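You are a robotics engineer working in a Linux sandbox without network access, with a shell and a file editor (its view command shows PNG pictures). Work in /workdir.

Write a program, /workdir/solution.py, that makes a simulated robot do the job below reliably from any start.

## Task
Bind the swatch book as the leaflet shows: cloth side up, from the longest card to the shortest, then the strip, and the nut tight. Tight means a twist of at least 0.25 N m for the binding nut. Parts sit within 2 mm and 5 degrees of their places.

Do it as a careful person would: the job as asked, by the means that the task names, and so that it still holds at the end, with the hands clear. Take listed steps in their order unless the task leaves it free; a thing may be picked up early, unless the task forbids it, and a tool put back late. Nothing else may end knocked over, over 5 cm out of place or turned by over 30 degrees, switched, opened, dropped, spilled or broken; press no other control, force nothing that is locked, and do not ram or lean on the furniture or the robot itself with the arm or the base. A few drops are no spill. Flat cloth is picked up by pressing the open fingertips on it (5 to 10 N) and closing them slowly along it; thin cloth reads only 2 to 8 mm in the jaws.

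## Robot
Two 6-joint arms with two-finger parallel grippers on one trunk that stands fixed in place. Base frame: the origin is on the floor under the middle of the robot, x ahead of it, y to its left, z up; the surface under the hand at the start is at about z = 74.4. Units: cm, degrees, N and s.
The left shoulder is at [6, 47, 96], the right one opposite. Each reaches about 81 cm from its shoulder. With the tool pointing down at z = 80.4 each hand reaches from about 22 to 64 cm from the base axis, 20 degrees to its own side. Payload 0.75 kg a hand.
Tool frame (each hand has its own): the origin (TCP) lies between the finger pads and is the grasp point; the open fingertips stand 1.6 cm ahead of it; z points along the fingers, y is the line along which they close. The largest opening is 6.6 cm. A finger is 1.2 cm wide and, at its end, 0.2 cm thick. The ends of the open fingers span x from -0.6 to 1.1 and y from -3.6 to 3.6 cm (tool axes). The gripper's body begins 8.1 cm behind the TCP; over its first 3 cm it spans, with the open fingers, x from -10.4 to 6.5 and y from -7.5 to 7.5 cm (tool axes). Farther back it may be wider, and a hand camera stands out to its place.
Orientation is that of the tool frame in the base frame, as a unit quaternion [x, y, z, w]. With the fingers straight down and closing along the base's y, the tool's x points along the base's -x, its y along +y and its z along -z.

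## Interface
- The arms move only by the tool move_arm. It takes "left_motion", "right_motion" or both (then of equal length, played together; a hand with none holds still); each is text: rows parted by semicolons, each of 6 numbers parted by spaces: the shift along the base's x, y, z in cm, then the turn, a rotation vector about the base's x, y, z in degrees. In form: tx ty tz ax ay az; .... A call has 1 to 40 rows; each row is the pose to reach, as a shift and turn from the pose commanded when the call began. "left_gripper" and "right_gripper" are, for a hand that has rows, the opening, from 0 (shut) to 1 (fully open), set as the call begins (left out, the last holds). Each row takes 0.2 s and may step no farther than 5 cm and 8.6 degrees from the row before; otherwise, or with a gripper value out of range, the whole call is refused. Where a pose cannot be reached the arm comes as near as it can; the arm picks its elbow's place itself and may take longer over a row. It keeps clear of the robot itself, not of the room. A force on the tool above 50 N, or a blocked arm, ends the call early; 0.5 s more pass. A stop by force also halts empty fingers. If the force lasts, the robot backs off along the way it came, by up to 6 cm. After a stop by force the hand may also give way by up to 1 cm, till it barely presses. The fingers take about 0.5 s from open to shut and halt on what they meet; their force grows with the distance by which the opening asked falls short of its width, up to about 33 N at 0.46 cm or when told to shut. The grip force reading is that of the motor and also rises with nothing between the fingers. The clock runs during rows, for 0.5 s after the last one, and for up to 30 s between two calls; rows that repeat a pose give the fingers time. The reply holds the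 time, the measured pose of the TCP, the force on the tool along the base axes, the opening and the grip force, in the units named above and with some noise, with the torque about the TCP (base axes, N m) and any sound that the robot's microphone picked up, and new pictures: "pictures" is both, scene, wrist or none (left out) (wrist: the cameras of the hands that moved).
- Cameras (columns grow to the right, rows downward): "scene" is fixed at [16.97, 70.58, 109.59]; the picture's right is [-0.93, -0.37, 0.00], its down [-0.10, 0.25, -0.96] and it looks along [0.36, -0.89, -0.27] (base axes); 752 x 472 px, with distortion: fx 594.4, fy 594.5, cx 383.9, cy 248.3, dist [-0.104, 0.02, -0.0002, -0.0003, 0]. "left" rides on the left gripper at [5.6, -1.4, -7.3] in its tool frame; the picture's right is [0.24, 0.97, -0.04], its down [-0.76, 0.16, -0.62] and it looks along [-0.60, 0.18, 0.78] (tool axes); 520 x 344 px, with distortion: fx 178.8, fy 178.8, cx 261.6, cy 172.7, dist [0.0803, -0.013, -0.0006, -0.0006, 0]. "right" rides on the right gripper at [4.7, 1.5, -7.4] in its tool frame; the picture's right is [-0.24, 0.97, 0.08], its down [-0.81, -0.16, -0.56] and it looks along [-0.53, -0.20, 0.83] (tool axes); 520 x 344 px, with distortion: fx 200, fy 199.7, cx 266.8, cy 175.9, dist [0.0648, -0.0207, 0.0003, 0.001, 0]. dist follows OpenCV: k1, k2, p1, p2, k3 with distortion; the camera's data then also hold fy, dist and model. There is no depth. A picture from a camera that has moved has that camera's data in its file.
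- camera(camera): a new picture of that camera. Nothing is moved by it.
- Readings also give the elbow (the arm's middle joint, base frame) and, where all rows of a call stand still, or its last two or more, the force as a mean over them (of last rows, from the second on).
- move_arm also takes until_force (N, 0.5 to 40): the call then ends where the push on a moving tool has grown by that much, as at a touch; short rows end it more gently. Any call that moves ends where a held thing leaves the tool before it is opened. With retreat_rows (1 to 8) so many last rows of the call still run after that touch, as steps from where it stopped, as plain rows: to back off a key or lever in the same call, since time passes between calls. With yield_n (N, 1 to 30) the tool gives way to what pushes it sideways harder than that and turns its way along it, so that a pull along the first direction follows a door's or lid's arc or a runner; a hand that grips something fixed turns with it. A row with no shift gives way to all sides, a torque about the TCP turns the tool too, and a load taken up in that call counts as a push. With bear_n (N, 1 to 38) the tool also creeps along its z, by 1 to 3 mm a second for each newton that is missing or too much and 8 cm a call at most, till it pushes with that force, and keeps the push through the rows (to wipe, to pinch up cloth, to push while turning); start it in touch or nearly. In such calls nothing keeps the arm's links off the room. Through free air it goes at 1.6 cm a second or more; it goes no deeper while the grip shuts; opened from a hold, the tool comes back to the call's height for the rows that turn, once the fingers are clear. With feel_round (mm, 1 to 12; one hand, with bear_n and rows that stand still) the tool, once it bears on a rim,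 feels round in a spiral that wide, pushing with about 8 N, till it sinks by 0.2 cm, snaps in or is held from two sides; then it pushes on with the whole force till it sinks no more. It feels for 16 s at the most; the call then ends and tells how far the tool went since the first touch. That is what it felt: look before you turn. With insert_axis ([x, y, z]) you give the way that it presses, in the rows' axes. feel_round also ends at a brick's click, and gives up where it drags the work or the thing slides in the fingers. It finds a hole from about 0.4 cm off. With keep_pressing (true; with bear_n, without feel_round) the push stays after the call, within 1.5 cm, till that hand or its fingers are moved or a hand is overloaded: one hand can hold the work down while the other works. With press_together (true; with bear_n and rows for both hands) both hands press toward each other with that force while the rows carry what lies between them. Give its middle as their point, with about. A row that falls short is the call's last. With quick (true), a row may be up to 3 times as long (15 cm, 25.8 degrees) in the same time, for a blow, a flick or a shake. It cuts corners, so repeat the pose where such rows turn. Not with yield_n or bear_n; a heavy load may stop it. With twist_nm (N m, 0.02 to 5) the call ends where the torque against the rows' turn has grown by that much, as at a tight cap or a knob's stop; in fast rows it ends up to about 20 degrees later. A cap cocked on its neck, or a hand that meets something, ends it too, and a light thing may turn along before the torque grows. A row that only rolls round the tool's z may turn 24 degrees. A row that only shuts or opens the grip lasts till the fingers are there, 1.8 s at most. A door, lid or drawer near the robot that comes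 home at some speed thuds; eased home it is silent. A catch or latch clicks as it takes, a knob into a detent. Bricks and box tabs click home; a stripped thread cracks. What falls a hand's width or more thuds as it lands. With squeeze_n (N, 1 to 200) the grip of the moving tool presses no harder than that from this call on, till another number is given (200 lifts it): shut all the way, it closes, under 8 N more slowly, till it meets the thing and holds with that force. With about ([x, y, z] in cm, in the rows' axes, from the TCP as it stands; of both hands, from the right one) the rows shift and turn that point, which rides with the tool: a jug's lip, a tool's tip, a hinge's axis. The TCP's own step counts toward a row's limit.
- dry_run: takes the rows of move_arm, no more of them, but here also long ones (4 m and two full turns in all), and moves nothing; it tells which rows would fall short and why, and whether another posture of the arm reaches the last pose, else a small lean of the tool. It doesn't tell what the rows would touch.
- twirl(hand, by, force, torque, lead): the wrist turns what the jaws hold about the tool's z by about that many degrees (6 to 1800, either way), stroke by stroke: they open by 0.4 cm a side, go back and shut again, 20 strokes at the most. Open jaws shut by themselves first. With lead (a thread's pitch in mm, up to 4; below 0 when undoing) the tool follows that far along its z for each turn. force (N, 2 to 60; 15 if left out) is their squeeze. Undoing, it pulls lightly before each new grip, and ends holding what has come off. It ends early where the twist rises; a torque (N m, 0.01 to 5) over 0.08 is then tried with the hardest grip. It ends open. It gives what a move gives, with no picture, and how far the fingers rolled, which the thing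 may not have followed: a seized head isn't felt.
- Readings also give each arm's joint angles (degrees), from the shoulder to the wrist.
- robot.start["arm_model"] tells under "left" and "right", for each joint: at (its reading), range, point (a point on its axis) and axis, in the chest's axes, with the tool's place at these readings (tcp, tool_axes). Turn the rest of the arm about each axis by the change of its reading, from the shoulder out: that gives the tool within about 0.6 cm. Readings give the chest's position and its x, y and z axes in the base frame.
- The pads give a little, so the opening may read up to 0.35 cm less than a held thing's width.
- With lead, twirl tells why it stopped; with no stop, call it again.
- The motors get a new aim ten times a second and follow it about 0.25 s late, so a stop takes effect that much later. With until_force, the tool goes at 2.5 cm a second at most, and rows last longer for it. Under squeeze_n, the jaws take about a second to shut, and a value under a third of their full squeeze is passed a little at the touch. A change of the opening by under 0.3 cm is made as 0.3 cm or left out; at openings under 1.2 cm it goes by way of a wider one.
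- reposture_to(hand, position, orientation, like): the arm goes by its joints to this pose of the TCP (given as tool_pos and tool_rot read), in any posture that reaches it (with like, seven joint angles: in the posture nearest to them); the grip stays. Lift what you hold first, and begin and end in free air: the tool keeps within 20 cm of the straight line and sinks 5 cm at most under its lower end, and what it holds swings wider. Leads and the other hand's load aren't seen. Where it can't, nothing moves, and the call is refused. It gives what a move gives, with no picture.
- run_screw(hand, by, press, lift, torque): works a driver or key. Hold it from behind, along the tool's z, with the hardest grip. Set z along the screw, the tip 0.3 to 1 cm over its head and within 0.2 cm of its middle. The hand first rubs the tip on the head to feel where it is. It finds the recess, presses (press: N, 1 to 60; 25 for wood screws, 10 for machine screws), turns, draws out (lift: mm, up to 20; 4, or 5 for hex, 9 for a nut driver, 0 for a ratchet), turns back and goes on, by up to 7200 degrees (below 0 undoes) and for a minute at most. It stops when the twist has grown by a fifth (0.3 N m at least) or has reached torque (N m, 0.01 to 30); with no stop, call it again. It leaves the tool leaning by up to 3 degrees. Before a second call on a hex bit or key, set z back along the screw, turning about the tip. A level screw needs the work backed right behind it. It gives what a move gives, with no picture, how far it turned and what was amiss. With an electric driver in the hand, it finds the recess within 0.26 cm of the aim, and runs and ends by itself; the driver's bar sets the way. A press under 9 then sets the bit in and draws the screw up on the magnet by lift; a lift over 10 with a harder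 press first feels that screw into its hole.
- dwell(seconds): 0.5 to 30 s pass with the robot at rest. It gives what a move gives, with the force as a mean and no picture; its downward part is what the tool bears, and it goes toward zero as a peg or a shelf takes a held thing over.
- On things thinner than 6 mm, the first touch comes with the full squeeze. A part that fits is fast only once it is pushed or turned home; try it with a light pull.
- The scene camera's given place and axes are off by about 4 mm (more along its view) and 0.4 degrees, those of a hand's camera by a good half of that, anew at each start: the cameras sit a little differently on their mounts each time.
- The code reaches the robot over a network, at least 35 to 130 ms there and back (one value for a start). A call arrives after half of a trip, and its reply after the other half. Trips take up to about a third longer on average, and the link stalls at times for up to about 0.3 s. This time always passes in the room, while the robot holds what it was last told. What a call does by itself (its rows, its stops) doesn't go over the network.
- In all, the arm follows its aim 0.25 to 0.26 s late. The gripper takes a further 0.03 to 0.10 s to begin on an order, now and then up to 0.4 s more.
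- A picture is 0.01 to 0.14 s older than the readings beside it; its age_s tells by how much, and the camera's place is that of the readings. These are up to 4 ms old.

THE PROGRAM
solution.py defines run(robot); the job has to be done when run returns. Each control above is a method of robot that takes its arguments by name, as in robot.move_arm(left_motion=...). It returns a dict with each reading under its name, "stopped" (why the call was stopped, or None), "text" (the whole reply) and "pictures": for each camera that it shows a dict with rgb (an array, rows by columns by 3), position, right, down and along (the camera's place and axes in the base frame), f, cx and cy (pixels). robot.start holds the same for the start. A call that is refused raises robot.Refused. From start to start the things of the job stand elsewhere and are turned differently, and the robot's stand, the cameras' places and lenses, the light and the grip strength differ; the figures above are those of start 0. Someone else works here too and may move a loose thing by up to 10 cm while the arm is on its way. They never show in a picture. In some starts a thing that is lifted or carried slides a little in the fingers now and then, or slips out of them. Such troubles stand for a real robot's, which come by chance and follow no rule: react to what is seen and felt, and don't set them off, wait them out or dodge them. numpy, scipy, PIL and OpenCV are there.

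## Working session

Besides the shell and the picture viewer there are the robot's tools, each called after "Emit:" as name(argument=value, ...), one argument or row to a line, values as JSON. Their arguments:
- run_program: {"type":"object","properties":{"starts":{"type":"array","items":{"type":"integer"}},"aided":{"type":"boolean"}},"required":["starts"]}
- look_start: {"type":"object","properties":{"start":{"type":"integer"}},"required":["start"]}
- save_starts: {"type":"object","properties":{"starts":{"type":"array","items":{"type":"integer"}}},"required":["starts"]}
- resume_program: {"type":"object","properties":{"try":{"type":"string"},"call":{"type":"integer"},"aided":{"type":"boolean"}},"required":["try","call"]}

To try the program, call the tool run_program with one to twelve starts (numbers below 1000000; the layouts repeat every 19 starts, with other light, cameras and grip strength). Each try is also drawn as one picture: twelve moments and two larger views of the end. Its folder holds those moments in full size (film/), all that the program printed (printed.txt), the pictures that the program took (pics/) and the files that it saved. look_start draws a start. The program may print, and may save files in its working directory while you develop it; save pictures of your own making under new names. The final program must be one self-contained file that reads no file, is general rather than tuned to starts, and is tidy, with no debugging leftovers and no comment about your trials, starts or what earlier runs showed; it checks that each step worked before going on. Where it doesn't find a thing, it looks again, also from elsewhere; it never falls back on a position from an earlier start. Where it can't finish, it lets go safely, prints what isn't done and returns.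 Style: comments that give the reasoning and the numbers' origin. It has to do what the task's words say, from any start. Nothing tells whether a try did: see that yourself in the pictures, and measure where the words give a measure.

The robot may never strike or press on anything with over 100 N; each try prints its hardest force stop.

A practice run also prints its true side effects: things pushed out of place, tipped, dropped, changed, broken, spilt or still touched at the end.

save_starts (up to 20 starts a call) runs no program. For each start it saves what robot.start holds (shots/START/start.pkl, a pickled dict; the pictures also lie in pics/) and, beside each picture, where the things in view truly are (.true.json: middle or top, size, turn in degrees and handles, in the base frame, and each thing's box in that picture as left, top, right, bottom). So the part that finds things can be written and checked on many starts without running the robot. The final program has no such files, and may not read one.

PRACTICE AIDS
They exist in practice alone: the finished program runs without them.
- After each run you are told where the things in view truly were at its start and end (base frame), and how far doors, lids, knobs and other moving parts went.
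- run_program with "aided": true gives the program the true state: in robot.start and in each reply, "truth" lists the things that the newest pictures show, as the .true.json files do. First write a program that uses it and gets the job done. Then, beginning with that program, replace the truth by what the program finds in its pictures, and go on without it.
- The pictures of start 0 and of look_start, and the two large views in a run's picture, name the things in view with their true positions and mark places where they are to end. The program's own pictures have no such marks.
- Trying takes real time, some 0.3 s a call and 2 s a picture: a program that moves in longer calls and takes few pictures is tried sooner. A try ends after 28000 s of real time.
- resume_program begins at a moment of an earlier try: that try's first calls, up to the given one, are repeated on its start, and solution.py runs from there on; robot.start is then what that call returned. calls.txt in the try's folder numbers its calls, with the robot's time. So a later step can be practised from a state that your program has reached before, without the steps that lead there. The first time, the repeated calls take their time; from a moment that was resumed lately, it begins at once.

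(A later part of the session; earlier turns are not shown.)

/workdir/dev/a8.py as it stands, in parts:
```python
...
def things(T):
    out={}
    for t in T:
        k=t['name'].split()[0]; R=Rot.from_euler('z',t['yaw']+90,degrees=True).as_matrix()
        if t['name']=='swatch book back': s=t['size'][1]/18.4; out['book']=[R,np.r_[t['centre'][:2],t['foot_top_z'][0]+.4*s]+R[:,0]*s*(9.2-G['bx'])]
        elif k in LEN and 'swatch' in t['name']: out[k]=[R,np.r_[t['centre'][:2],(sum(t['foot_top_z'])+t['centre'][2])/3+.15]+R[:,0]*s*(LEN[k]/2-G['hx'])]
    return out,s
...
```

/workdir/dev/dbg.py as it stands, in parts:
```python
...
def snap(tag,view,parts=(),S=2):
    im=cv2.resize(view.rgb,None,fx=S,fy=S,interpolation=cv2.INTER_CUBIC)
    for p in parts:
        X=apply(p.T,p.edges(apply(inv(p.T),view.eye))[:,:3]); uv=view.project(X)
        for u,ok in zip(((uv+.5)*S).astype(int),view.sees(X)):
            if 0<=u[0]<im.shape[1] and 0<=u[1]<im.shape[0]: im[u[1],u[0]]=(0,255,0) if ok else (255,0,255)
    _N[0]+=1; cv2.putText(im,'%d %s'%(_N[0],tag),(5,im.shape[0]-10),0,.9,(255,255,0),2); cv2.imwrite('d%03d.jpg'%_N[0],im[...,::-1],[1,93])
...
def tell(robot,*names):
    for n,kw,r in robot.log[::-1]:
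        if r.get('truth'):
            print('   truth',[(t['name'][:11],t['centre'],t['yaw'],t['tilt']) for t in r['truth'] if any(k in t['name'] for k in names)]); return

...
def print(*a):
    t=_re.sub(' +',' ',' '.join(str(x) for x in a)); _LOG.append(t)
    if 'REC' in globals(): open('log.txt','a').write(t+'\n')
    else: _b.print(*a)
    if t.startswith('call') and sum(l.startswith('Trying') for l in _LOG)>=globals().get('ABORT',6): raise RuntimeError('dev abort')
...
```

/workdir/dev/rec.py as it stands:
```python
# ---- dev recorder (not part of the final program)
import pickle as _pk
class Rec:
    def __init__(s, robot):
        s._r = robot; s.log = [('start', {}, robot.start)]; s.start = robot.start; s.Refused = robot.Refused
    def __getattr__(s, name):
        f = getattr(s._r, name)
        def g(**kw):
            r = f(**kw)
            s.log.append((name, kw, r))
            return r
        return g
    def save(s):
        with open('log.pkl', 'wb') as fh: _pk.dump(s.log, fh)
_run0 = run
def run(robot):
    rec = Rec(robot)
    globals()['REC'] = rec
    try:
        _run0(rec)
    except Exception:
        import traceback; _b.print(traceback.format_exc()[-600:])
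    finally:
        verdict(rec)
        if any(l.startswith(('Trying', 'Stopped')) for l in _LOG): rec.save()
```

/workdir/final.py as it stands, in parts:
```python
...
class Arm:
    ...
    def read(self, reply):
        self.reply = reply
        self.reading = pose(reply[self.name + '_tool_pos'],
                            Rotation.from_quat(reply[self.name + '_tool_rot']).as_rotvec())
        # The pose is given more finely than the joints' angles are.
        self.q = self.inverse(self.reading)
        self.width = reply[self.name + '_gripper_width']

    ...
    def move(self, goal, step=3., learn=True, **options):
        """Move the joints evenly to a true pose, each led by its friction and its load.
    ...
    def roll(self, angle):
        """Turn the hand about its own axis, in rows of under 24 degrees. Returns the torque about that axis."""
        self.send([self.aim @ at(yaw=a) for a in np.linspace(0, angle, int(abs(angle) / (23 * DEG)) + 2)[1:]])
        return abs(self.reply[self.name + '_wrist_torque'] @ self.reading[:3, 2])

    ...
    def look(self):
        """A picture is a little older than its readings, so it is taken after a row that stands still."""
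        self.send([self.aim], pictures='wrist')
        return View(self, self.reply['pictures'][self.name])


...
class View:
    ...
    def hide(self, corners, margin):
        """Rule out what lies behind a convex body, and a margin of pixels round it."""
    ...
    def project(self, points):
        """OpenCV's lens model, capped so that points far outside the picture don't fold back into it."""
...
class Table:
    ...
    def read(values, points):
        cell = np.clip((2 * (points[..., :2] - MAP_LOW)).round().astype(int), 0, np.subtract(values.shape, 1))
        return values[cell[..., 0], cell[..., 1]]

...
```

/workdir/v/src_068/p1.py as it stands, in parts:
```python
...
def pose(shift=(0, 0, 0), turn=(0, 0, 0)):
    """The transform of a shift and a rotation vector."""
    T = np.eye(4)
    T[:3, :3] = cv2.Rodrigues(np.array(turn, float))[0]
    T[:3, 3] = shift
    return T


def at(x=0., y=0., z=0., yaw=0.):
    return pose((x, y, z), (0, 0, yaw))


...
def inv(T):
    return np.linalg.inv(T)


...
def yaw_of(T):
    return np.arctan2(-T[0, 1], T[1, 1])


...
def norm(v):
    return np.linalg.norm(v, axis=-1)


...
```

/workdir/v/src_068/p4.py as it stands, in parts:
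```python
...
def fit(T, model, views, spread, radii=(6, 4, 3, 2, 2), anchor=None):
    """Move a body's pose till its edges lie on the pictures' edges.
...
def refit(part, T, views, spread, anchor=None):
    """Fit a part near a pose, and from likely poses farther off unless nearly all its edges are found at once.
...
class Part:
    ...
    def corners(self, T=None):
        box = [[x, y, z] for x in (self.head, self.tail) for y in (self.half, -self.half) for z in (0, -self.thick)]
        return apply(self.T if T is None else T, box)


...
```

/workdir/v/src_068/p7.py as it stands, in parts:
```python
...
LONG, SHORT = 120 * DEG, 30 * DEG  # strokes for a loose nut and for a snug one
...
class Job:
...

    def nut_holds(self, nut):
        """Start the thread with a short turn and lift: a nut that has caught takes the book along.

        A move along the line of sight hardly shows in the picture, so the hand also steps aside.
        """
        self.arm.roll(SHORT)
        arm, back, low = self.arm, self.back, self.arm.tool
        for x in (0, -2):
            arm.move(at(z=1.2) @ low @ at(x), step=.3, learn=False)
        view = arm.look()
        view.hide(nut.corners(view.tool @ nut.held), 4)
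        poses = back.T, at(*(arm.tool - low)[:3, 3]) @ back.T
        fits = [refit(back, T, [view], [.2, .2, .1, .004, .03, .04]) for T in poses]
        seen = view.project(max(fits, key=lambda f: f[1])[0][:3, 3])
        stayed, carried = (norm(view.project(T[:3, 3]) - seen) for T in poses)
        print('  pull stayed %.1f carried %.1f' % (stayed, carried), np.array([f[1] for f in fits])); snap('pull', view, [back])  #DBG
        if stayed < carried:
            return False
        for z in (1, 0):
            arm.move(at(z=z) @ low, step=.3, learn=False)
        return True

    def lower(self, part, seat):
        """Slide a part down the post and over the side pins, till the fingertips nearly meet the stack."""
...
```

```bash
cd /workdir && sed -n 292,422p src/p7.py
```

```text
        """Start the thread with a short turn and lift: a nut that has caught takes the book along.

        A move along the line of sight hardly shows in the picture, so the hand also steps aside.
        """
        self.arm.roll(SHORT)
        arm, back, low = self.arm, self.back, self.arm.tool
        for x in (0, -2):
            arm.move(at(z=1.2) @ low @ at(x), step=.3, learn=False)
        view = arm.look()
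        view.hide(nut.corners(view.tool @ nut.held), 4)
        poses = back.T, at(*(arm.tool - low)[:3, 3]) @ back.T
        fits = [refit(back, T, [view], [.2, .2, .1, .004, .03, .04]) for T in poses]
        seen = view.project(max(fits, key=lambda f: f[1])[0][:3, 3])
        stayed, carried = (norm(view.project(T[:3, 3]) - seen) for T in poses)
        print('  pull stayed %.1f carried %.1f' % (stayed, carried), np.array([f[1] for f in fits])); snap('pull', view, [back])  #DBG
        if stayed < carried:
            return False
        for z in (1, 0):
            arm.move(at(z=z) @ low, step=.3, learn=False)
        return True

    def lower(self, part, seat):
        """Slide a part down the post and over the side pins, till the fingertips nearly meet the stack."""
        arm = self.arm
        overhang = max(part.thick, -fingertips(inv(part.held), arm.width)[:, 2].min())
        end = self.back.stack + overhang + .2 - seat[2, 3]
        start = self.above(part, seat)
        for z in np.linspace(start, end, int(max(start - end, 0) / .9) + 2)[1:]:
            for _ in range(4):
                arm.move(self.over_post(part, seat, z), step=.4, learn=False)
                print('  down %.2f %.2f' % (z, self.above(part, seat) - z))  #DBG
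                depth = self.above(part, seat)
                if depth < min(z + .4, -.7):
                    break
                # It has come down on the side pins: ease off and line it up again.
                arm.move(self.over_post(part, seat, min(depth + .3, -.5)), learn=False)
                self.sight(part)
            if depth > -.7:  # the pins begin at -1.2, so it is not on the post but only on its tip
                self.rise(arm)
                raise Failed('the %s does not slide down the post' % part.name)

    def on_post(self, part):
        return part is not self.back and norm((part.T - self.back.T)[:2, 3]) < .6

    def seated(self, part):
        """Whether a part is on the post and lies square on the layer under it. The nut is still to be run down."""
        off = inv(self.back.T @ at(z=self.back.stack + part.thick)) @ part.T
        turn, tilt = yaw_of(off), tilt_of(off)
        if part.kind == 'strip':
            # It fits either way round, and being narrow its tilt is measured only to some degrees.
            turn, tilt = wrap(2 * turn) / 2, tilt / 2
        print('  seat', six(off))  #DBG
        # The height may be off by the task's 2 mm and 2 mm of measuring.
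        return self.on_post(part) and (part.kind == 'nut' or off[2, 3] < .4 and max(tilt, abs(turn)) < 5 * DEG)

    def inspect(self, part):
        """Measure the book and a part just put on it. Two pictures 5 cm apart give the heights."""
        arm, back = self.arm, self.back
        if part.kind == 'nut':
            self.travel(arm, at(z=5) @ self.round_nut(arm, part, 0) @ at(-3), opening=OPENING)
        views = [arm.look()]
        arm.move(at(-2, 4.5 * arm.side, 1) @ arm.tool)
        views.append(arm.look())
        tilt = .01 if part.kind == 'nut' else .1
        T, share = refit(part, part.T, views, [.3, .3, .3, tilt, tilt, tilt])
        print('  inspect %.2f' % share)  #DBG
        if share < FOUND or not is_itself(part, T, views):
            raise Lost(part)
        part.T = T
        for view in views:
            view.hide(part.corners(), 3)
        T, share = refit(back, back.T, views, [.3, .3, .1, .004, .004, .05])
        snap(part.name + ' seat', views[0], [part, back])  #DBG
        if share < FOUND:
            raise Lost(back)
        back.T = level(T)
        compare(self, part)  #DBG

    def get_clear(self, part):
        """Free the hand: what it holds is left on the post if it is over the tip, and else put on the table."""
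        arm, back = self.arm, self.back
        arm.grip(None)
        if part.held is not None:
            part.T = arm.tool @ part.held
            threaded = self.on_post(part) and self.above(part, seats(part, back)[0]) < -.2
            if threaded or arm.width < .15:
                part.held = None
        if part.held is None:
            arm.grip(max(arm.width + .9, 2))
        self.rise(arm, 10)
        # A stop leaves the aims uncertain.
        for each in self.arms:
            each.reposture(each.reading)
        if part.held is not None:
            self.put_down(part)

    def put_down(self, part):
        """Lay a held part on a near and roomy place."""
        others = self.others(part)
        places = self.table.places(part, others)
        tools = places @ inv(part.held)
        costs = (self.arm.strain(tools) + self.table.crowding(tools, others)
                 + tightness(self.table.clearance(part, places, others)) + norm(places[:, :3, 3] - part.T[:3, 3]) / 30)
        self.lay(part, places[costs.argmin()])

    def take(self, part, place=None):
        """Plan a part's way to the post or to a place, and pick it up for the first leg of that way.

        Returns where on the table that leg ends, if it does, and else the number of the seat to make for.
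        """
        others = self.others(part)
        for skews in ((0,), (0, SKEW, -SKEW)):  # the wider choice is slow to plan, and only for what lies far out
            routes = Routes(part, others, self.arms, self.table, skews)
            ending = ending_costs(routes, self.back) if place is None else routes.effort(place[None], [])
            cost, arm, G, via, goal = routes.best(ending, others)
            if cost < 3 * REGRASP:
                break
        print(part.name, 'leg %.1f' % cost, arm.name, six(G @ FLIP), via is not None and six(via), 'call', len(self.robot.log))  #DBG
        if cost > UNREACHABLE:
            raise Failed('the %s is out of reach' % part.name)
        self.use(arm)
        self.pick(part, G)
        return via, goal

    def shift_book(self, place):
        """One leg of the back's way to its work place. Tells whether it is there."""
        via, _ = self.take(self.back, place)
        self.lift(self.back)
        self.lay(self.back, place if via is None else via)
        return via is None
```

```bash
cd /workdir && cat src/p2.py && cat runs/069_start122/printed.txt
```

```text
# ---------------------------------------------------------------------------------------------------------------------
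# The arms

class Arm:
    """One arm: its kinematics, the errors of its readings, and moves that allow for its soft joints.

    The joints are waist, shoulder, elbow, forearm roll, wrist bend and wrist roll. `reading` is the tool's pose as
    read, `tool` where it truly is, and `aim` the pose last commanded, from which the rows of a call count.
    """

    # Half of each joint's dead band: it starts to move only when its aim leads it by about this much.
    FRICTION = np.array([.3, .72, .42, .1, .1, .32]) * DEG

    def __init__(self, robot, name):
        self.robot, self.name = robot, name
        self.side = 1 if name == 'left' else -1
        # The model lists seven joints, of which the third stands fixed.
        model = robot.start['arm_model'][name]
        points = np.array(model['point'])
        self.limits = np.delete(model['range'], 2, axis=0) * DEG
        self.shoulder = np.round(points[1] + robot.start['chest position'], 1)
        self.upper, self.fore = norm(points[3] - points[1]), norm(points[5] - points[3])
        self.hand = norm(model['tcp'] - points[5])
        # The upper arm is cranked: it leans by a fixed angle more than the shoulder reads.
        elbow, outward = points[3] - points[1], unit((points[5] - points[1])[:2])
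        self.crank = np.arctan2(elbow[:2] @ outward, elbow[2]) - model['at'][1] * DEG
        # Errors to be found by calibration: joint zeros (6), camera in the tool (3), foot of the arm (3).
        self.errors = np.zeros(12)
        self.friction, self.drift = self.FRICTION.copy(), np.zeros(6)
        self.read(robot.start)
        self.aim, self.balance = self.reading, np.ones(3, np.float32)
        picture = robot.start['pictures'][name]
        axes = np.array([picture['right'], picture['down'], picture['along']]).T
        self.mount = inv(self.reading) @ pose(picture['position'], rotvec(axes))

    def forward(self, q):
        return (at(*self.shoulder, q[0]) @ pitch(q[1] + self.crank) @ at(z=self.upper)
                @ pitch(q[2] - self.crank) @ at(z=self.fore, yaw=q[3])
                @ pitch(q[4]) @ at(z=self.hand, yaw=q[5]))

    def wrist(self, T):
        """The way from the shoulder to the wrist."""
        return T[..., :3, 3] - self.hand * T[..., :3, 2] - self.shoulder

    def inverse(self, T, least_bend=0.):
        """The joints for a pose or a stack of poses, with the elbow up."""
        w = self.wrist(T).reshape(-1, 3)
        bend = np.arccos(np.clip((norm(w) ** 2 - self.upper ** 2 - self.fore ** 2) / (2 * self.upper * self.fore),
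                                 -1, np.cos(least_bend)))
        waist = np.arctan2(w[:, 1], w[:, 0])
        rise = (np.arctan2(norm(w[:, :2]), w[:, 2])
                - np.arctan2(self.fore * np.sin(bend), self.upper + self.fore * np.cos(bend)))
        M = Rotation.from_euler('ZY', np.c_[waist, rise + bend]).inv().as_matrix() @ T.reshape(-1, 4, 4)[:, :3, :3]
        q = np.c_[waist, rise - self.crank, bend + self.crank, np.arctan2(M[:, 1, 2], M[:, 0, 2]),
                  tilt_of(M), np.arctan2(M[:, 2, 1], -M[:, 2, 0])]
        return q.reshape(*T.shape[:-2], 6)

    def true_pose(self, q):
        return at(*self.errors[9:]) @ self.forward(q + self.errors[:6])

    def joints_for(self, T):
        """The joints' readings that put the tool truly at a pose."""
        q = self.inverse(at(*-self.errors[9:]) @ T, self.least_bend) - self.errors[:6]
        q[..., 5] = wrap(q[..., 5])
        return q

    @property
    def least_bend(self):
        """Fully stretched, the arm can't be steered along its length. This bend costs only 0.5 cm of reach."""
        return 14 * DEG + max(self.errors[2], 0)

    @property
    def tool(self):
        return self.true_pose(self.q)

    def strain(self, T):
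        """A cost of true poses: 0 with 3 cm to spare, 3 at the end of the reach or of a joint, steep beyond."""
        reach = (self.upper + self.fore) * np.cos(self.least_bend / 2)
        spare = reach - norm(self.wrist(T) - self.errors[9:])
        q = self.joints_for(T)
        degrees_per_cm = [3, 1.2, 3, 3, 3, 4]
        play = np.minimum(q - self.limits[:, 0], self.limits[:, 1] - q) / DEG / degrees_per_cm
        spare = np.minimum(spare, play.min(-1) - 1)
        return np.maximum(3 - spare, 0) ** 2 / 3 + 50 * np.maximum(-spare, 0)

    def read(self, reply):
        self.reply = reply
        self.reading = pose(reply[self.name + '_tool_pos'],
                            Rotation.from_quat(reply[self.name + '_tool_rot']).as_rotvec())
        # The pose is given more finely than the joints' angles are.
        self.q = self.inverse(self.reading)
        self.width = reply[self.name + '_gripper_width']

    def sag(self, q):
        """The lead that shoulder and elbow need to carry the arm: 1.35 degrees at a lever of 55 cm, and 0.5."""
        lever = self.upper * np.sin(q[1] + self.crank) + self.fore * np.sin(q[1] + q[2])
        return np.array([0, -1.35 * lever / 55, -.5, 0, 0, 0]) * DEG + self.drift

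    def reposture(self, T):
        """Go by the joints to a pose as read. After it the arm's aim is known exactly."""
        self.read(self.robot.reposture_to(hand=self.name, position=T[:3, 3].tolist(),
                                          orientation=Rotation.from_matrix(T[:3, :3]).as_quat().tolist()))
        self.aim = T

    def send(self, aims, opening=None, **options):
        """One call of move_arm, through these aims. A stop, as when the load slips out, fails the step."""
        rows = [np.r_[T[:3, 3] - self.aim[:3, 3], rotvec(T @ inv(self.aim)) / DEG] for T in aims]
        options[self.name + '_motion'] = '; '.join(' '.join('%.4f' % v for v in row) for row in rows)
        if opening is not None:
            options[self.name + '_gripper'] = float(np.clip(opening / OPENING, 0, 1))
        self.read(self.robot.move_arm(**options))
        self.aim = aims[-1]
        if self.reply['stopped']:
            self.aim = self.forward(self.q + self.sag(self.q))
            raise Failed(self.reply['stopped'])

    def move(self, goal, step=3., learn=True, **options):
        """Move the joints evenly to a true pose, each led by its friction and its load.

        `step` is the most that a row may shift. With `learn`, for free air only, the miss improves the leads.
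        """
        end = np.clip(self.joints_for(goal), self.limits[:, 0] + DEG, self.limits[:, 1] - DEG)
        start, way = self.q, end - self.q
        sense = np.clip(way / (.08 * DEG), -1, 1)
        lead = sense * self.friction
        # A row may step 5 cm and 8.6 degrees at most. The last one is short, so that the arm doesn't overshoot.
        marks = [self.forward(start + way * s) for s in np.linspace(0, 1, 9)]
        count = 8 * max(max(norm(b[:3, 3] - a[:3, 3]) / step, norm(rotvec(b @ inv(a))) / (8 * DEG))
                        for a, b in zip(marks, marks[1:]))
        shares = np.linspace(0, 1, int(count) + 2)
        if count > 1:
            shares = np.r_[shares[:-1], 1 - .3 * shares[1], 1]
        aims = [self.forward(q + lead + self.sag(q)) for q in start + shares[:, None] * way]
        slack = aims[0][:3, 3] - self.aim[:3, 3]
        aims[:0] = [at(*slack * s) @ self.aim for s in np.linspace(0, 1, int(norm(slack) / 4) + 2)[1:-1]]
        for i in range(0, len(aims), 20):
            self.send(aims[i:i + 20], **options)
        if learn:
            miss = np.clip(end - self.q, -.5 * DEG, .5 * DEG)
            self.drift += .15 * miss
            self.friction = np.clip(self.friction + .05 * miss * sense, .6 * self.FRICTION, 1.5 * self.FRICTION)

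    def settle(self, goal, within, tries=5):
        """Each move ends a millimetre or so off, by chance: repeat it till the readings are near enough."""
        for _ in range(tries):
            self.move(goal, step=1)
            if np.all(np.abs(apply(inv(goal), self.tool[:3, 3])) < within):
                break

    def relax(self):
        """Take back the lead, so that friction holds every joint against the aim's noise."""
        self.send([self.forward(self.q + self.sag(self.q))])

    def swing(self, goal, **options):
        """A long move. It goes by stages, so that the hand turns about the vertical and its load stays level."""
        start, way, tool = self.q, self.joints_for(goal) - self.q, self.tool
        turn = way[0] - way[5]
        turn += wrap(yaw_of(goal @ inv(tool)) - turn)
        lean = rotvec(inv(at(yaw=turn) @ tool) @ goal)
        for s in np.linspace(0, 1, int(np.abs(way).max() / (50 * DEG)) + 2)[1:-1]:
            T = at(yaw=s * turn) @ tool @ pose(turn=s * lean)
            T[:3, 3] += self.wrist(self.true_pose(start + s * way)) - self.wrist(T)
            T[2, 3] = max(T[2, 3], min(tool[2, 3], goal[2, 3]))  # a hand that straightens on the way would dip
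            self.move(T, **options)
        self.move(goal, **options)

    def roll(self, angle):
        """Turn the hand about its own axis, in rows of under 24 degrees. Returns the torque about that axis."""
        self.send([self.aim @ at(yaw=a) for a in np.linspace(0, angle, int(abs(angle) / (23 * DEG)) + 2)[1:]])
        return abs(self.reply[self.name + '_wrist_torque'] @ self.reading[:3, 2])

    def grip(self, opening, rows=3, **options):
        """Set the opening (None keeps it) and stand still for some rows of 0.2 s."""
        self.send([self.aim] * rows, opening, **options)

    def look(self):
        """A picture is a little older than its readings, so it is taken after a row that stands still."""
        self.send([self.aim], pictures='wrist')
        return View(self, self.reply['pictures'][self.name])
Trying again: the fingers did not get down beside the nut
Trying again: the back is not where it was
Trying again: the back is not where it was
Trying again: the fingers missed the nut
Trying again: the fingers missed the nut
Stopped: a card is clamped askew. Not done: squaring.
```

```bash
cd /workdir && ls runs/069_start122 runs/069_start122/pics | head -40; wc -l runs/069_start122/calls.txt; sed -n 470,500p runs/069_start122/calls.txt | cut -c1-260; cat dev/mk.sh; cat dev/mkx.py; cat dev/c3.py
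```

```text
runs/069_start122:
calls.txt
film
film.png
pics
printed.txt
solution.py

runs/069_start122/pics:
000_left.json
000_left.png
000_right.json
000_right.png
000_scene.json
000_scene.png
005_right.json
005_right.png
007_right.json
007_right.png
010_right.json
010_right.png
012_right.json
012_right.png
015_right.json
015_right.png
017_right.json
017_right.png
020_right.json
020_right.png
023_right.json
023_right.png
025_right.json
025_right.png
033_left.json
033_left.png
035_left.json
035_left.png
038_left.json
038_left.png
041_left.json
1119 runs/069_start122/calls.txt
470 747.2 s move_arm
471 748.1 s move_arm
472 750.3 s move_arm
473 751.1 s move_arm
474 753.2 s move_arm
475 754.0 s move_arm
476 756.4 s move_arm
477 757.2 s move_arm
478 759.9 s move_arm
479 760.7 s move_arm
480 765.4 s move_arm
481 766.2 s move_arm
482 769.5 s move_arm
483 770.4 s move_arm
484 772.4 s move_arm
485 774.6 s move_arm
486 776.6 s move_arm
487 778.7 s move_arm
488 779.7 s move_arm
489 780.6 s move_arm
490 782.6 s move_arm
491 783.5 s move_arm
492 785.7 s move_arm
493 786.5 s move_arm
494 788.8 s move_arm
495 789.6 s move_arm
496 791.6 s move_arm
497 792.4 s move_arm
498 794.9 s move_arm
499 795.7 s move_arm
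500 798.3 s move_arm
cd /workdir; cat src/p*.py dev/dbg.py "$@" dev/rec.py > solution.py
# mkx(blob,start,body) -> dev/x5.py resume harness
import base64,zlib,pickle
def mkx(blob,start,body):
    am=pickle.load(open('/workdir/shots/%s/start.pkl'%start,'rb'))['arm_model']
    open('/workdir/dev/x5.py','w').write('''
import base64,zlib,pickle
_ST=pickle.loads(zlib.decompress(base64.b64decode(%r)))
def _run(self):
    E,b,ly,lo,tb=_ST
    def mk(d): p=Part('back',1,None); p.__dict__.update(d); return p
    for a,e in zip(self.arms,E): a.errors,a.balance,a.mount=e; a.reposture(a.reading)
    self.back=mk(b); self.back.layers=[mk(d) for d in ly]; self.loose={k:mk(v) for k,v in lo.items()}; self.table=Table.__new__(Table); self.table.__dict__.update(tb)
%s
Job.run=_run
_init=Job.__init__
def _i(self,robot):
    st=dict(robot.start); P={}
    for n in ('left','right'): r=robot.camera(camera=n); P.update(r['pictures'])
    st['pictures']=P; st.setdefault('arm_model',%r); robot.start=st; _init(self,robot)
Job.__init__=_i
'''%(base64.b64encode(zlib.compress(blob)),body,am))
from mkx import *
mkx(open('/workdir/v/s108.pkl','rb').read(),108,'''    back=self.back; nut=back.layers[-1]; print('Stopped: harness')
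    def fan(tag):
        for n,kw,r in self.robot.log[::-1]:
            T={t['name'].split()[0]:t for t in r.get('truth',[])} if r['pictures'] else {}
            if 'swatch' in T and 'green' in T:
                b=T['swatch']; a=b['yaw']*DEG; v=np.array([np.cos(a),np.sin(a)])
                print(tag,len(self.robot.log),b['centre'],b['yaw'],[(T[k]['yaw']-b['yaw'],round(float(np.subtract(T[k]['centre'],b['centre'])[:2]@v),2)) for k in ('green','cream','red') if k in T]); return
    arm = min(self.arms, key=lambda a: screwing_cost(back, back.T[None], a, self.other(a), self.table)[0]); h=self.other(arm)
    self.hold_book(h); snap('held',h.look(),[back]); fan('held'); p0=h.tool
    for d in [.25]*7+[-.25]*14+[.25]*7:
        h.send([at(*back.T[:3,1]*d)@h.aim]); v=h.look(); fan('y %.2f f %s'%((h.tool-p0)[:3,3]@back.T[:3,1],h.reply[h.name+'_force']))
    snap('dragged',v,[back])
    h.move(at(z=4)@h.tool,learn=False); snap('up',h.look(),[back]); fan('up')
''')
```

```bash
cd /workdir && grep -h -A6 "pull stayed" runs/06*/log.txt runs/05*/log.txt | grep -E "pull|inspect|truth|back" | cut -c1-200 | head -120
```

```text
 pull stayed 18.7 carried 3.6 [0.68 0.81]
 inspect 0.82
 track back [-0.01 -0.16 0.04 -0.15] 0.88
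 pull stayed 15.4 carried 9.1 [0.74 0.74]
 inspect 0.78
 track back [ 0.15 0.05 -0.04 -0.16] 0.93
 pull stayed 32.5 carried 0.6 [0.39 0.83]
 inspect 0.85
 track back [ 0.11 0.07 0. -0.19] 0.90
 pull stayed 41.0 carried 1.4 [0.35 0.79]
 inspect 0.67
 track back [ 0.14 -0.05 -0.02 -0.08] 0.84
 pull stayed 36.8 carried 2.5 [0.36 0.79]
 inspect 0.77
 track back [0.02 0.09 0.02 0.29] 0.86
 pull stayed 31.6 carried 4.4 [0.59 0.87]
 inspect 0.82
 track back [ 0.08 -0.02 0.05 0.14] 0.84
 pull stayed 26.4 carried 2.7 [0.58 0.82]
 inspect 0.73
 track back [ 0.13 -0.12 -0. -0.09] 0.93
 pull stayed 0.7 carried 30.7 [0.96 0.45]
 track back [0.04 0.06 0.01 0.27] 0.81
 track back [-0.1 -0.02 -0. 0.02] 0.93
 pull stayed 27.5 carried 1.2 [0.48 0.81]
 inspect 0.80
 track back [ 0.06 0.01 0.05 -0.16] 0.88
 pull stayed 32.8 carried 2.3 [0.48 0.83]
 inspect 0.74
 track back [-0.05 0.05 0.07 -0.14] 0.79
 pull stayed 27.7 carried 1.5 [0.57 0.88]
 inspect 0.68
 track back [-0.42 0.01 0.03 0.04] 0.97
```

```bash
cd /workdir && ls runs/069_start122/pics | grep png | awk -F_ '$1>=455 && $1<=620' | tr '\n' ' '; sed -n 440,520p runs/069_start122/calls.txt | tr '\n' ';'; cat dev/pk.py; cat dev/dbg.py dev/rec.py
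```

```text
462_right.png 464_right.png 466_right.png 471_right.png 479_right.png 481_right.png 487_right.png 491_right.png 497_right.png 499_right.png 506_right.png 508_right.png 511_right.png 513_right.png 515_right.png 517_right.png 519_right.png 521_right.png 523_right.png 525_right.png 527_right.png 529_right.png 531_right.png 538_left.png 540_left.png 542_left.png 544_left.png 546_left.png 548_left.png 550_left.png 552_left.png 554_left.png 562_left.png 570_left.png 576_right.png 583_left.png 585_right.png 594_left.png 596_right.png 604_left.png 606_right.png 615_left.png 440 700.3 s move_arm;441 701.5 s move_arm;442 703.3 s move_arm;443 706.0 s move_arm;444 706.8 s move_arm;445 709.5 s move_arm;446 711.1 s move_arm;447 713.0 s move_arm;448 714.8 s move_arm;449 717.2 s move_arm;450 718.2 s move_arm;451 719.6 s move_arm;452 720.4 s move_arm;453 721.9 s move_arm;454 723.2 s move_arm;455 724.0 s reposture_to;456 725.0 s reposture_to;457 726.4 s move_arm;458 728.9 s move_arm;459 729.8 s move_arm;460 731.8 s move_arm;461 732.6 s move_arm;462 734.4 s move_arm;463 735.2 s move_arm;464 737.0 s move_arm;465 737.9 s move_arm;466 741.3 s move_arm;467 742.1 s move_arm;468 744.1 s move_arm;469 745.0 s move_arm;470 747.2 s move_arm;471 748.1 s move_arm;472 750.3 s move_arm;473 751.1 s move_arm;474 753.2 s move_arm;475 754.0 s move_arm;476 756.4 s move_arm;477 757.2 s move_arm;478 759.9 s move_arm;479 760.7 s move_arm;480 765.4 s move_arm;481 766.2 s move_arm;482 769.5 s move_arm;483 770.4 s move_arm;484 772.4 s move_arm;485 774.6 s move_arm;486 776.6 s move_arm;487 778.7 s move_arm;488 779.7 s move_arm;489 780.6 s move_arm;490 782.6 s move_arm;491 783.5 s move_arm;492 785.7 s move_arm;493 786.5 s move_arm;494 788.8 s move_arm;495 789.6 s move_arm;496 791.6 s move_arm;497 792.4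 s move_arm;498 794.9 s move_arm;499 795.7 s move_arm;500 798.3 s move_arm;501 799.1 s move_arm;502 803.8 s move_arm;503 804.6 s move_arm;504 807.9 s move_arm;505 808.7 s move_arm;506 816.5 s move_arm;507 818.7 s move_arm;508 820.9 s move_arm;509 823.2 s move_arm;510 825.5 s move_arm;511 826.9 s move_arm;512 827.9 s move_arm;513 829.8 s move_arm;514 831.9 s move_arm;515 833.7 s move_arm;516 835.8 s move_arm;517 838.0 s move_arm;518 840.4 s move_arm;519 843.1 s move_arm;520 843.9 s move_arm;# pk.py RUN n n ... : montage of chosen pictures (whole), 3 a row
import glob,cv2,numpy as np,sys
ims=[]
for n in sys.argv[2:]:
    im=cv2.imread(glob.glob('/workdir/runs/%s/pics/%03d_*t.png'%(sys.argv[1],int(n)))[0]); cv2.putText(im,n,(5,335),0,.7,(0,255,255),2); ims.append(im)
ims+=[ims[0]*0]*(-len(ims)%3)
cv2.imwrite('/workdir/v/a.png',np.vstack([np.hstack(ims[i:i+3]) for i in range(0,len(ims),3)]))
np.set_printoptions(precision=2, suppress=True, linewidth=200)
_N=[0]
def snap(tag,view,parts=(),S=2):
    im=cv2.resize(view.rgb,None,fx=S,fy=S,interpolation=cv2.INTER_CUBIC)
    for p in parts:
        X=apply(p.T,p.edges(apply(inv(p.T),view.eye))[:,:3]); uv=view.project(X)
        for u,ok in zip(((uv+.5)*S).astype(int),view.sees(X)):
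            if 0<=u[0]<im.shape[1] and 0<=u[1]<im.shape[0]: im[u[1],u[0]]=(0,255,0) if ok else (255,0,255)
    _N[0]+=1; cv2.putText(im,'%d %s'%(_N[0],tag),(5,im.shape[0]-10),0,.9,(255,255,0),2); cv2.imwrite('d%03d.jpg'%_N[0],im[...,::-1],[1,93])
def six(T): return np.r_[T[:3,3],rotvec(T)/DEG]
def truth_parts(T):
    out={}; LEN=dict(green=16.5,cream=14.5,red=12.5,grey=10.5,purple=8.5,black=6.5)
    s=[t['size'][1]/18.4 for t in T if t['name']=='swatch book back'][0]
    for t in T:
        k=t['name'].split()[0]; c=t['centre']; M=at(*c,(t['yaw']+90)*DEG)
        if t['name']=='swatch book back': out['back']=Part('back',s,M@at(s*7.3,0,-1.7*s),18.4)
        elif k in LEN and 'swatch' in t['name']: out[k]=Part('card',s,M@at(s*(LEN[k]/2-1.3),0,.15),LEN[k])
        elif t['name']=='binding strip': out['strip']=Part('strip',s,M@at(0,0,.4*s),2.6)
        elif t['name']=='binding nut': out['nut']=Part('nut',s,M@at(0,0,.7*s),2.5)
    return out
def tell(robot,*names):
    for n,kw,r in robot.log[::-1]:
        if r.get('truth'):
            print('   truth',[(t['name'][:11],t['centre'],t['yaw'],t['tilt']) for t in r['truth'] if any(k in t['name'] for k in names)]); return

import builtins as _b, re as _re
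_LOG=[]
def print(*a):
    t=_re.sub(' +',' ',' '.join(str(x) for x in a)); _LOG.append(t)
    if 'REC' in globals(): open('log.txt','a').write(t+'\n')
    else: _b.print(*a)
    if t.startswith('call') and sum(l.startswith('Trying') for l in _LOG)>=globals().get('ABORT',6): raise RuntimeError('dev abort')
def nut_angle(robot):
    for n,kw,r in robot.log[::-1]:
        T={t['name']:t for t in r.get('truth',[])} if r['pictures'] else {}
        if 'binding nut' in T and 'swatch book back' in T: return 'angle before %d'%((T['swatch book back']['yaw']-T['binding nut']['yaw'])%360)
def verdict(rec):
    T={}
    for n,kw,r in rec.log:
        for t in r.get('truth',[]): T[t['name']]=t
    o=''
    if T:
        P=truth_parts(list(T.values())); b=P.pop('back'); h=0
        for k in ('green','cream','red','grey','purple','black','strip','nut'):
            h+=P[k].thick; d=(inv(b.T)@P[k].T)[:3,3]-[0,0,h]
            if norm(d)>.25: o+=' %s OFF %s'%(k,d.round(1) if norm(d)<3 else '')
    _b.print('VERDICT',o or 'ok',[l[14:60] for l in _LOG if l.startswith('Trying')][:5],[l[:110] for l in _LOG if l.startswith(('Stopped','The swatch'))])

def compare(job,part):
    T={t['name']:t for n,kw,r in job.robot.log for t in r.get('truth',[])}
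    if not T: return
    P={p.name:p for p in truth_parts(list(T.values())).values()}
    print('   true',(inv(P['back'].T)@P[part.name].T)[:3,3],'seen',(inv(job.back.T)@part.T)[:3,3],'book',(job.back.T-P['back'].T)[:3,3])

def fan(robot):
    for n,kw,r in robot.log[::-1]:
        T={t['name'].split()[0]:t for t in r.get('truth',[])}
        if 'swatch' in T and 'green' in T:
            b=T['swatch']; a=b['yaw']*DEG; v=-np.array([np.cos(a),np.sin(a),0])
            return 'true %s book %s %d'%(np.array([np.subtract(T[k]['centre'],b['centre'])@v for k in ('green','cream','red') if k in T]),b['centre'][:2],b['yaw'])
# ---- dev recorder (not part of the final program)
import pickle as _pk
class Rec:
    def __init__(s, robot):
        s._r = robot; s.log = [('start', {}, robot.start)]; s.start = robot.start; s.Refused = robot.Refused
    def __getattr__(s, name):
        f = getattr(s._r, name)
        def g(**kw):
            r = f(**kw)
            s.log.append((name, kw, r))
            return r
        return g
    def save(s):
        with open('log.pkl', 'wb') as fh: _pk.dump(s.log, fh)
_run0 = run
def run(robot):
    rec = Rec(robot)
    globals()['REC'] = rec
    try:
        _run0(rec)
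    except Exception:
        import traceback; _b.print(traceback.format_exc()[-600:])
    finally:
        verdict(rec)
        if any(l.startswith(('Trying', 'Stopped')) for l in _LOG): rec.save()
```

```bash
cd /workdir/dev && ls ../runs/069_start122/pics | grep png | awk -F_ '$1>=400 && $1<=470' | tr '\n' ' '; python3 pk.py 069_start122 466 471 479 481 487 491 497 499 506
```

```text
404_right.png 406_right.png 408_right.png 410_right.png 412_right.png 414_right.png 416_right.png 418_right.png 420_right.png 423_right.png 425_right.png 427_right.png 429_right.png 435_left.png 437_left.png 439_left.png 442_left.png 444_left.png 446_left.png 448_left.png 450_left.png 452_left.png 462_right.png 464_right.png 466_right.png 
```

View /workdir/v/a.png

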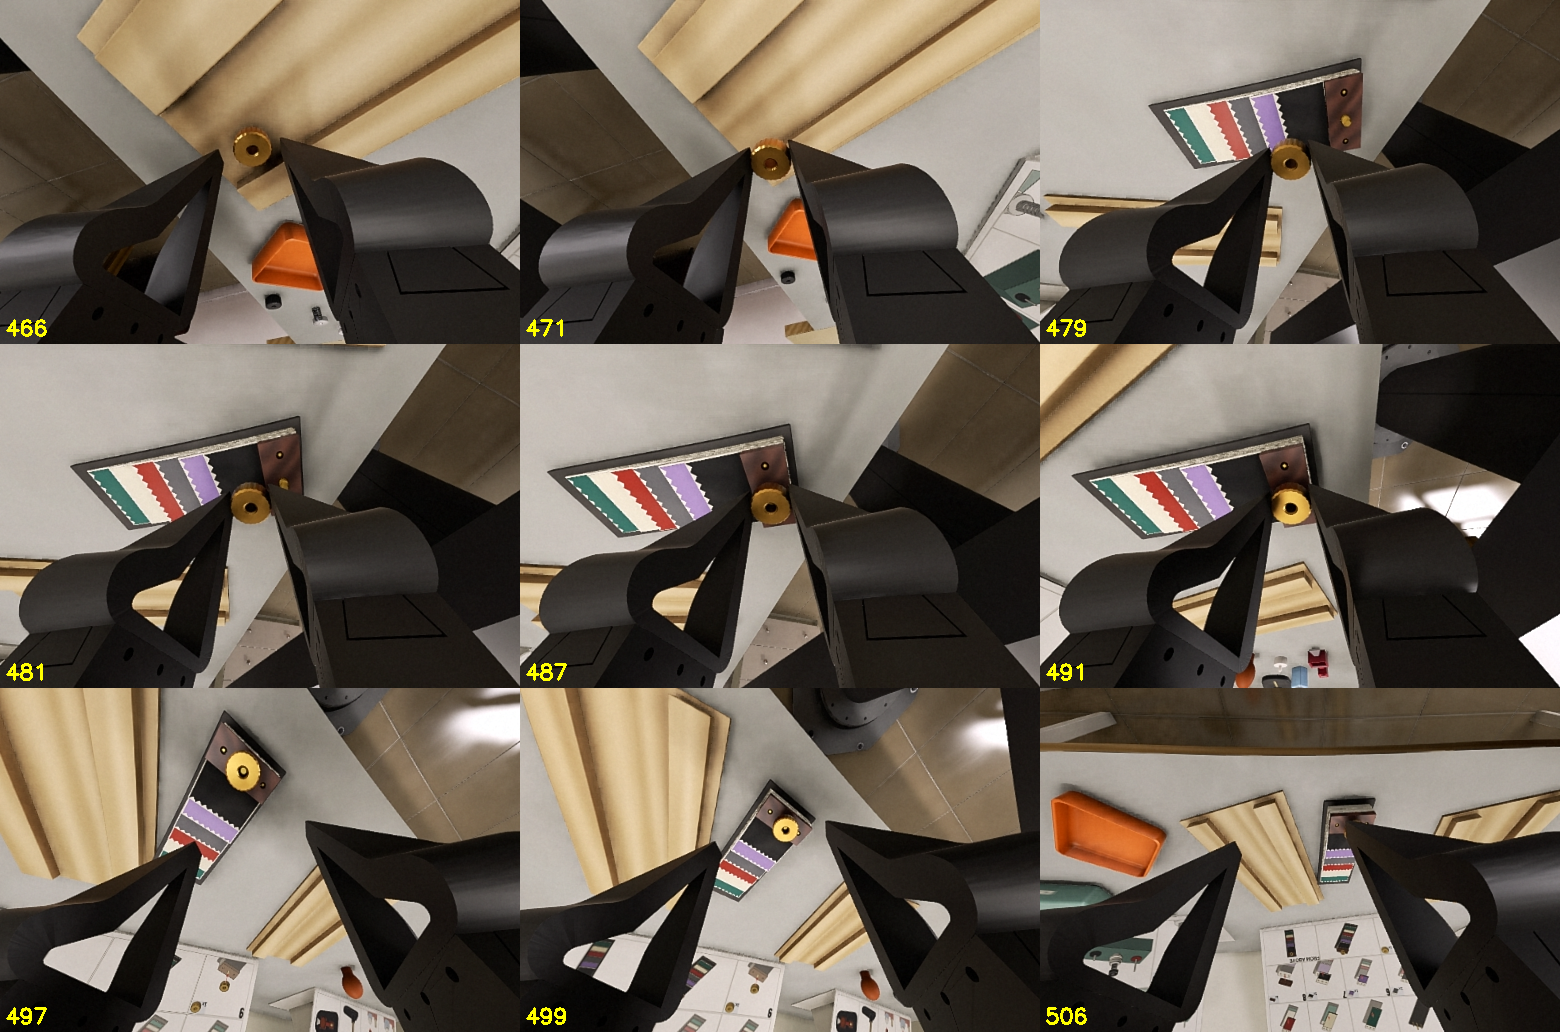

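```bash
cd /workdir && sed -n 284,309p src/p7.py && python3 - <<'E'
s=open('src/p7.py').read()
a=s.index("    def nut_holds(self, nut):"); b=s.index("    def lower(self, part, seat):")
new='''    def book_under(self, nut, carried):
        """Find the book under the held nut, where it lay or near this other pose. Returns its pose and the view."""
        view = self.arm.look()
        view.hide(nut.corners(view.tool @ nut.held), 4)
        fits = [refit(self.back, T, [view], [.2, .2, .1, .004, .03, .04]) for T in (self.back.T, carried)]
        print('  under', [six(inv(self.back.T) @ f[0])[[0, 1, 2, 5]] for f in fits], np.array([f[1] for f in fits])); tell(self.robot, 'back')  #DBG
        return max(fits, key=lambda fit: fit[1])[0], view

    def nut_holds(self, nut):
        """Start the thread with a short turn and lift: a nut that has caught takes the book along."""
        arm, back = self.arm, self.back
        # A stiff thread does so as it turns. That is proof enough, and the tail must not sweep on into other things.
        for _ in range(3):
            arm.roll(SHORT / 3)
            turn = yaw_of(inv(back.T) @ self.book_under(nut, back.T @ at(yaw=-SHORT / 3))[0])
            if turn < -SHORT / 6:
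                back.T = back.T @ at(yaw=turn)
                return True
        # A move along the line of sight hardly shows in the picture, so the hand also steps aside.
        low = arm.tool
        for x in (0, -2):
            arm.move(at(z=1.2) @ low @ at(x), step=.3, learn=False)
        lifted = at(*(arm.tool - low)[:3, 3]) @ back.T
        seen, view = self.book_under(nut, lifted)
        stayed, carried = (norm(view.project(T[:3, 3]) - view.project(seen[:3, 3])) for T in (back.T, lifted))
        print('  pull stayed %.1f carried %.1f' % (stayed, carried)); snap('pull', view, [back])  #DBG
        if stayed < carried:
            return False
        for z in (1, 0):
            arm.move(at(z=z) @ low, step=.3, learn=False)
        return True

'''
open('src/p7.py','w').write(s[:a]+new+s[b:])
E
grep -n "def refit" -A42 src/p4.py | cut -c1-170; grep -n "def yaw_of" -A3 src/p1.py; cat runs/069_start121/printed.txt
```

```text
                return
            # A miss that looks like a hit is the camera's error. It looks along the book, so try before and beyond.
            if norm(apply(inv(self.back.T), part.T[:3, 3])[:2] - (x, 0)) < .14:
                x = next(shifts)
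            arm.move(at(z=.9 - self.above(part, seat)) @ arm.tool, learn=False)
        raise Failed('the %s did not go onto the post' % part.name)

    def nut_holds(self, nut):
        """Start the thread with a short turn and lift: a nut that has caught takes the book along.

        A move along the line of sight hardly shows in the picture, so the hand also steps aside.
        """
        self.arm.roll(SHORT)
        arm, back, low = self.arm, self.back, self.arm.tool
        for x in (0, -2):
            arm.move(at(z=1.2) @ low @ at(x), step=.3, learn=False)
        view = arm.look()
        view.hide(nut.corners(view.tool @ nut.held), 4)
        poses = back.T, at(*(arm.tool - low)[:3, 3]) @ back.T
        fits = [refit(back, T, [view], [.2, .2, .1, .004, .03, .04]) for T in poses]
        seen = view.project(max(fits, key=lambda f: f[1])[0][:3, 3])
        stayed, carried = (norm(view.project(T[:3, 3]) - seen) for T in poses)
        print('  pull stayed %.1f carried %.1f' % (stayed, carried), np.array([f[1] for f in fits])); snap('pull', view, [back])  #DBG
        if stayed < carried:
            return False
        for z in (1, 0):
151:def refit(part, T, views, spread, anchor=None):
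152-    """Fit a part near a pose, and from likely poses farther off unless nearly all its edges are found at once.
153-
154-    Returns the best pose and its share of edges. The nearest fit is given up only for a clearly better one.
155-    """
156-    anchor = level(T) if anchor is None else anchor
157-
158-    def fit_from(start):
159-        return fit(start @ inv(anchor) @ T, part.edges, views, spread + [1e-5], (5, 3, 2, 2), start)[::2]
160-
161-    fits = [fit_from(anchor)]
162-    if fits[0][1] < .8:
163-        fits += map(fit_from, likely_moves(part, T, views, spread, anchor))
164-    return max(fits, key=lambda f: f[1] + .06 * (f is fits[0]))
165-
166-
167-class Part:
168-    """A part of the book. Its frame T lies on its top face at the middle hole, with x toward the head."""
169-
170-    def __init__(self, kind, scale, T, length=None):
171-        self.kind, self.scale, self.T = kind, scale, T
172-        self.length = length or {'back': BACK_LENGTH, 'strip': 2 * HEAD, 'nut': 2 * NUT_RADIUS}[kind]
173-        self.name = 'card %d' % (CARD_LENGTHS.index(length) + 1) if kind == 'card' else kind
174-        self.held = None  # its pose in the tool frame, while it is in a hand
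175-        self.snags = []  # for each failure to take it, the places where the fingers were
176-        self.layers = []  # for the back: the parts that are on it
177-        self.height = 0.  # of its top over the back's, in the bound book
178-        self.colour, self.under = None, None  # its colour, and that of what it lies on in the bound book
179-        self.pale = False  # for a card: whether its cloth is nearly as white as its head
180-
181-    def outline(self, eye):
182-        """The edges, but for the holes, as seen from a point of the part's frame."""
183-        eye = eye / self.scale
184-        if self.kind == 'back':
185-            edges = silhouette(rectangle(BACK_HEAD - BACK_LENGTH, BACK_HEAD, BACK_HALF, BRIGHTER), eye, THICK['back'])
186-        elif self.kind == 'nut':
187-            edges = nut_outline(eye)
188-        elif self.kind == 'strip':
189-            edges = silhouette(rectangle(GLARE - HEAD, HEAD - GLARE, HALF - GLARE, ANY), eye, THICK['strip'])
190-        else:
191-            tail, half = HEAD - self.length, HALF - RIM
192-            edges = silhouette(rectangle(tail - GLARE, HEAD + GLARE, HALF + GLARE, -WHITER), eye, THICK['card'] / 2)
193-            # In the hand's shadow the white head may be darker than what lies behind it. So may a pale cloth, whose
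111:def yaw_of(T):
112-    return np.arctan2(-T[0, 1], T[1, 1])
113-
114-
Trying again: stopped in row 6 (right hand): the held thing left the tool; the commanded pose is now the measured one
Trying again: the back is not where it was
Trying again: stopped in row 6 (left hand): the held thing left the tool; the commanded pose is now the measured one
Trying again: stopped in row 6 (right hand): the held thing left the tool; the commanded pose is now the measured one
The swatch book is bound.
```

```bash
cd /workdir && sh dev/mk.sh && python3 -c "import ast;ast.parse(open('solution.py').read())"
```

```text
(no output)
```

Emit:
run_program(
  starts=[122,123],
  aided=true,
)

```text
start 122: the program ran to its end; ended at 1025 s after 698 calls; force stops 0; side effects: none; picture: runs/071_start122/film.png
truly, at the start (base frame, cm): swatch book back middle [45.9, 4.9, 77.0], turned -95.0 degrees; green satin swatch middle [47.3, 29.3, 76.7], turned -61.0 degrees; cream cotton swatch middle [39.8, -10.6, 76.7], turned -69.0 degrees; red satin swatch middle [51.9, 20.8, 76.7], turned -76.0 degrees; grey wool swatch middle [38.7, 15.8, 76.7], turned 116.0 degrees; purple lining swatch middle [53.4, -4.0, 76.7], turned 107.0 degrees; black crepe swatch middle [33.3, 23.8, 76.7], turned -85.0 degrees; binding strip middle [55.0, -14.8, 77.0], turned -128.0 degrees; binding nut middle [38.4, -17.1, 76.1], turned -94.0 degrees; card rest middle [44.2, 23.0, 75.8], turned -70.0 degrees; card rest middle [47.3, -12.0, 75.8], turned -68.0 degrees; puffer bulb middle [48.9, 44.4, 77.9], turned -125.0 degrees; nozzle slider middle [32.3, 46.6, 76.3], turned -80.0 degrees; jar lid middle [41.9, 48.1, 76.2], turned -91.0 degrees; orange tray middle [41.4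, -32.8, 76.1], turned -37.0 degrees; chalk jar middle [37.8, 56.3, 77.4], turned -142.0 degrees
truly, at the end (base frame, cm): swatch book back middle [40.3, 0.4, 77.0], turned 112.0 degrees; green satin swatch middle [40.0, 0.3, 75.6], turned 112.0 degrees; cream cotton swatch middle [39.1, -0.1, 75.9], turned 112.0 degrees; red satin swatch middle [38.2, -0.4, 76.2], turned 112.0 degrees; grey wool swatch middle [37.3, -0.8, 76.4], turned 112.0 degrees; purple lining swatch middle [36.4, -1.1, 76.7], turned 112.0 degrees; black crepe swatch middle [35.5, -1.5, 77.0], turned 112.0 degrees; binding strip middle [33.8, -2.2, 77.5], turned -68.0 degrees; binding nut middle [33.8, -2.2, 78.6], turned -58.0 degrees; nozzle slider middle [32.3, 46.6, 76.3], turned -80.0 degrees; tension nut middle [35.6, -45.0, 75.7], turned -97.0 degrees; orange tray middle [41.4, -32.8, 76.1], turned -37.0 degrees; jar lid middle [41.9, 48.1, 76.2], turned -91.0 degrees; card rest middle [44.1, 23.1, 75.8], turned -70.0 degrees; chalk jar middle [37.8, 56.3, 77.4], turned -142.0 degrees; puffer bulb middle [48.9, 44.4, 77.9], turned -125.0 degrees
VERDICT ok ['the fingers did not get down beside the nut'] ['The swatch book is bound.']

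start 123: the program ran to its end; ended at 1366 s after 891 calls; force stops 0; side effects: none; picture: runs/071_start123/film.png
truly, at the start (base frame, cm): swatch book back middle [34.8, 7.9, 76.8], turned -80.0 degrees; green satin swatch middle [30.2, -11.6, 76.6], turned 77.0 degrees; cream cotton swatch middle [42.4, 19.5, 76.6], turned -95.0 degrees; red satin swatch middle [29.4, -2.8, 76.6], turned -110.0 degrees; grey wool swatch middle [44.3, -5.5, 76.6], turned -104.0 degrees; purple lining swatch middle [26.8, 18.8, 76.6], turned 98.0 degrees; black crepe swatch middle [44.8, -14.3, 76.6], turned 88.0 degrees; binding strip middle [29.7, 28.4, 76.8], turned -97.0 degrees; binding nut middle [24.3, -21.3, 75.5], turned 96.0 degrees; orange tray middle [29.9, -35.3, 76.1], turned -122.0 degrees; card rest middle [35.9, -8.3, 75.7], turned 78.0 degrees; card rest middle [35.6, 23.6, 75.7], turned 93.0 degrees; bobbin winder middle [38.0, -51.9, 79.6], turned -99.0 degrees; leaflet middle [60.3, -52.8, 89.0], turned -96.0 degrees; leaflet middle [66.7, 15.0, 89.0], turned -75.0 degrees; tension nut middle [26.5, -52.8, 75.6], turned -111.0 degrees
truly, at the end (base frame, cm): swatch book back middle [38.2, 4.0, 76.8], turned 75.0 degrees; green satin swatch middle [38.0, 4.1, 75.5], turned 75.0 degrees; cream cotton swatch middle [37.1, 4.3, 75.8], turned 76.0 degrees; red satin swatch middle [36.2, 4.6, 76.0], turned 76.0 degrees; grey wool swatch middle [35.2, 4.7, 76.3], turned 75.0 degrees; purple lining swatch middle [34.4, 5.0, 76.6], turned 76.0 degrees; black crepe swatch middle [33.5, 5.3, 76.9], turned 76.0 degrees; binding strip middle [31.7, 5.7, 77.4], turned -105.0 degrees; binding nut middle [31.7, 5.7, 78.4], turned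 -149.0 degrees; orange tray middle [30.3, -35.1, 76.1], turned -121.0 degrees; jar lid middle [30.8, 45.5, 76.1], turned -50.0 degrees; puffer bulb middle [37.9, 46.3, 77.9], turned -78.0 degrees; card rest middle [35.6, 23.6, 75.7], turned 93.0 degrees; tension nut middle [26.5, -52.8, 75.6], turned -111.0 degrees; nozzle slider middle [27.4, 54.5, 76.3], turned -139.0 degrees; bobbin winder middle [38.0, -51.9, 79.6], turned -99.0 degrees
VERDICT ok ['stopped in row 6 (left hand): the held thing l', 'stopped in row 6 (right hand): the held thing '] ['The swatch book is bound.']
```

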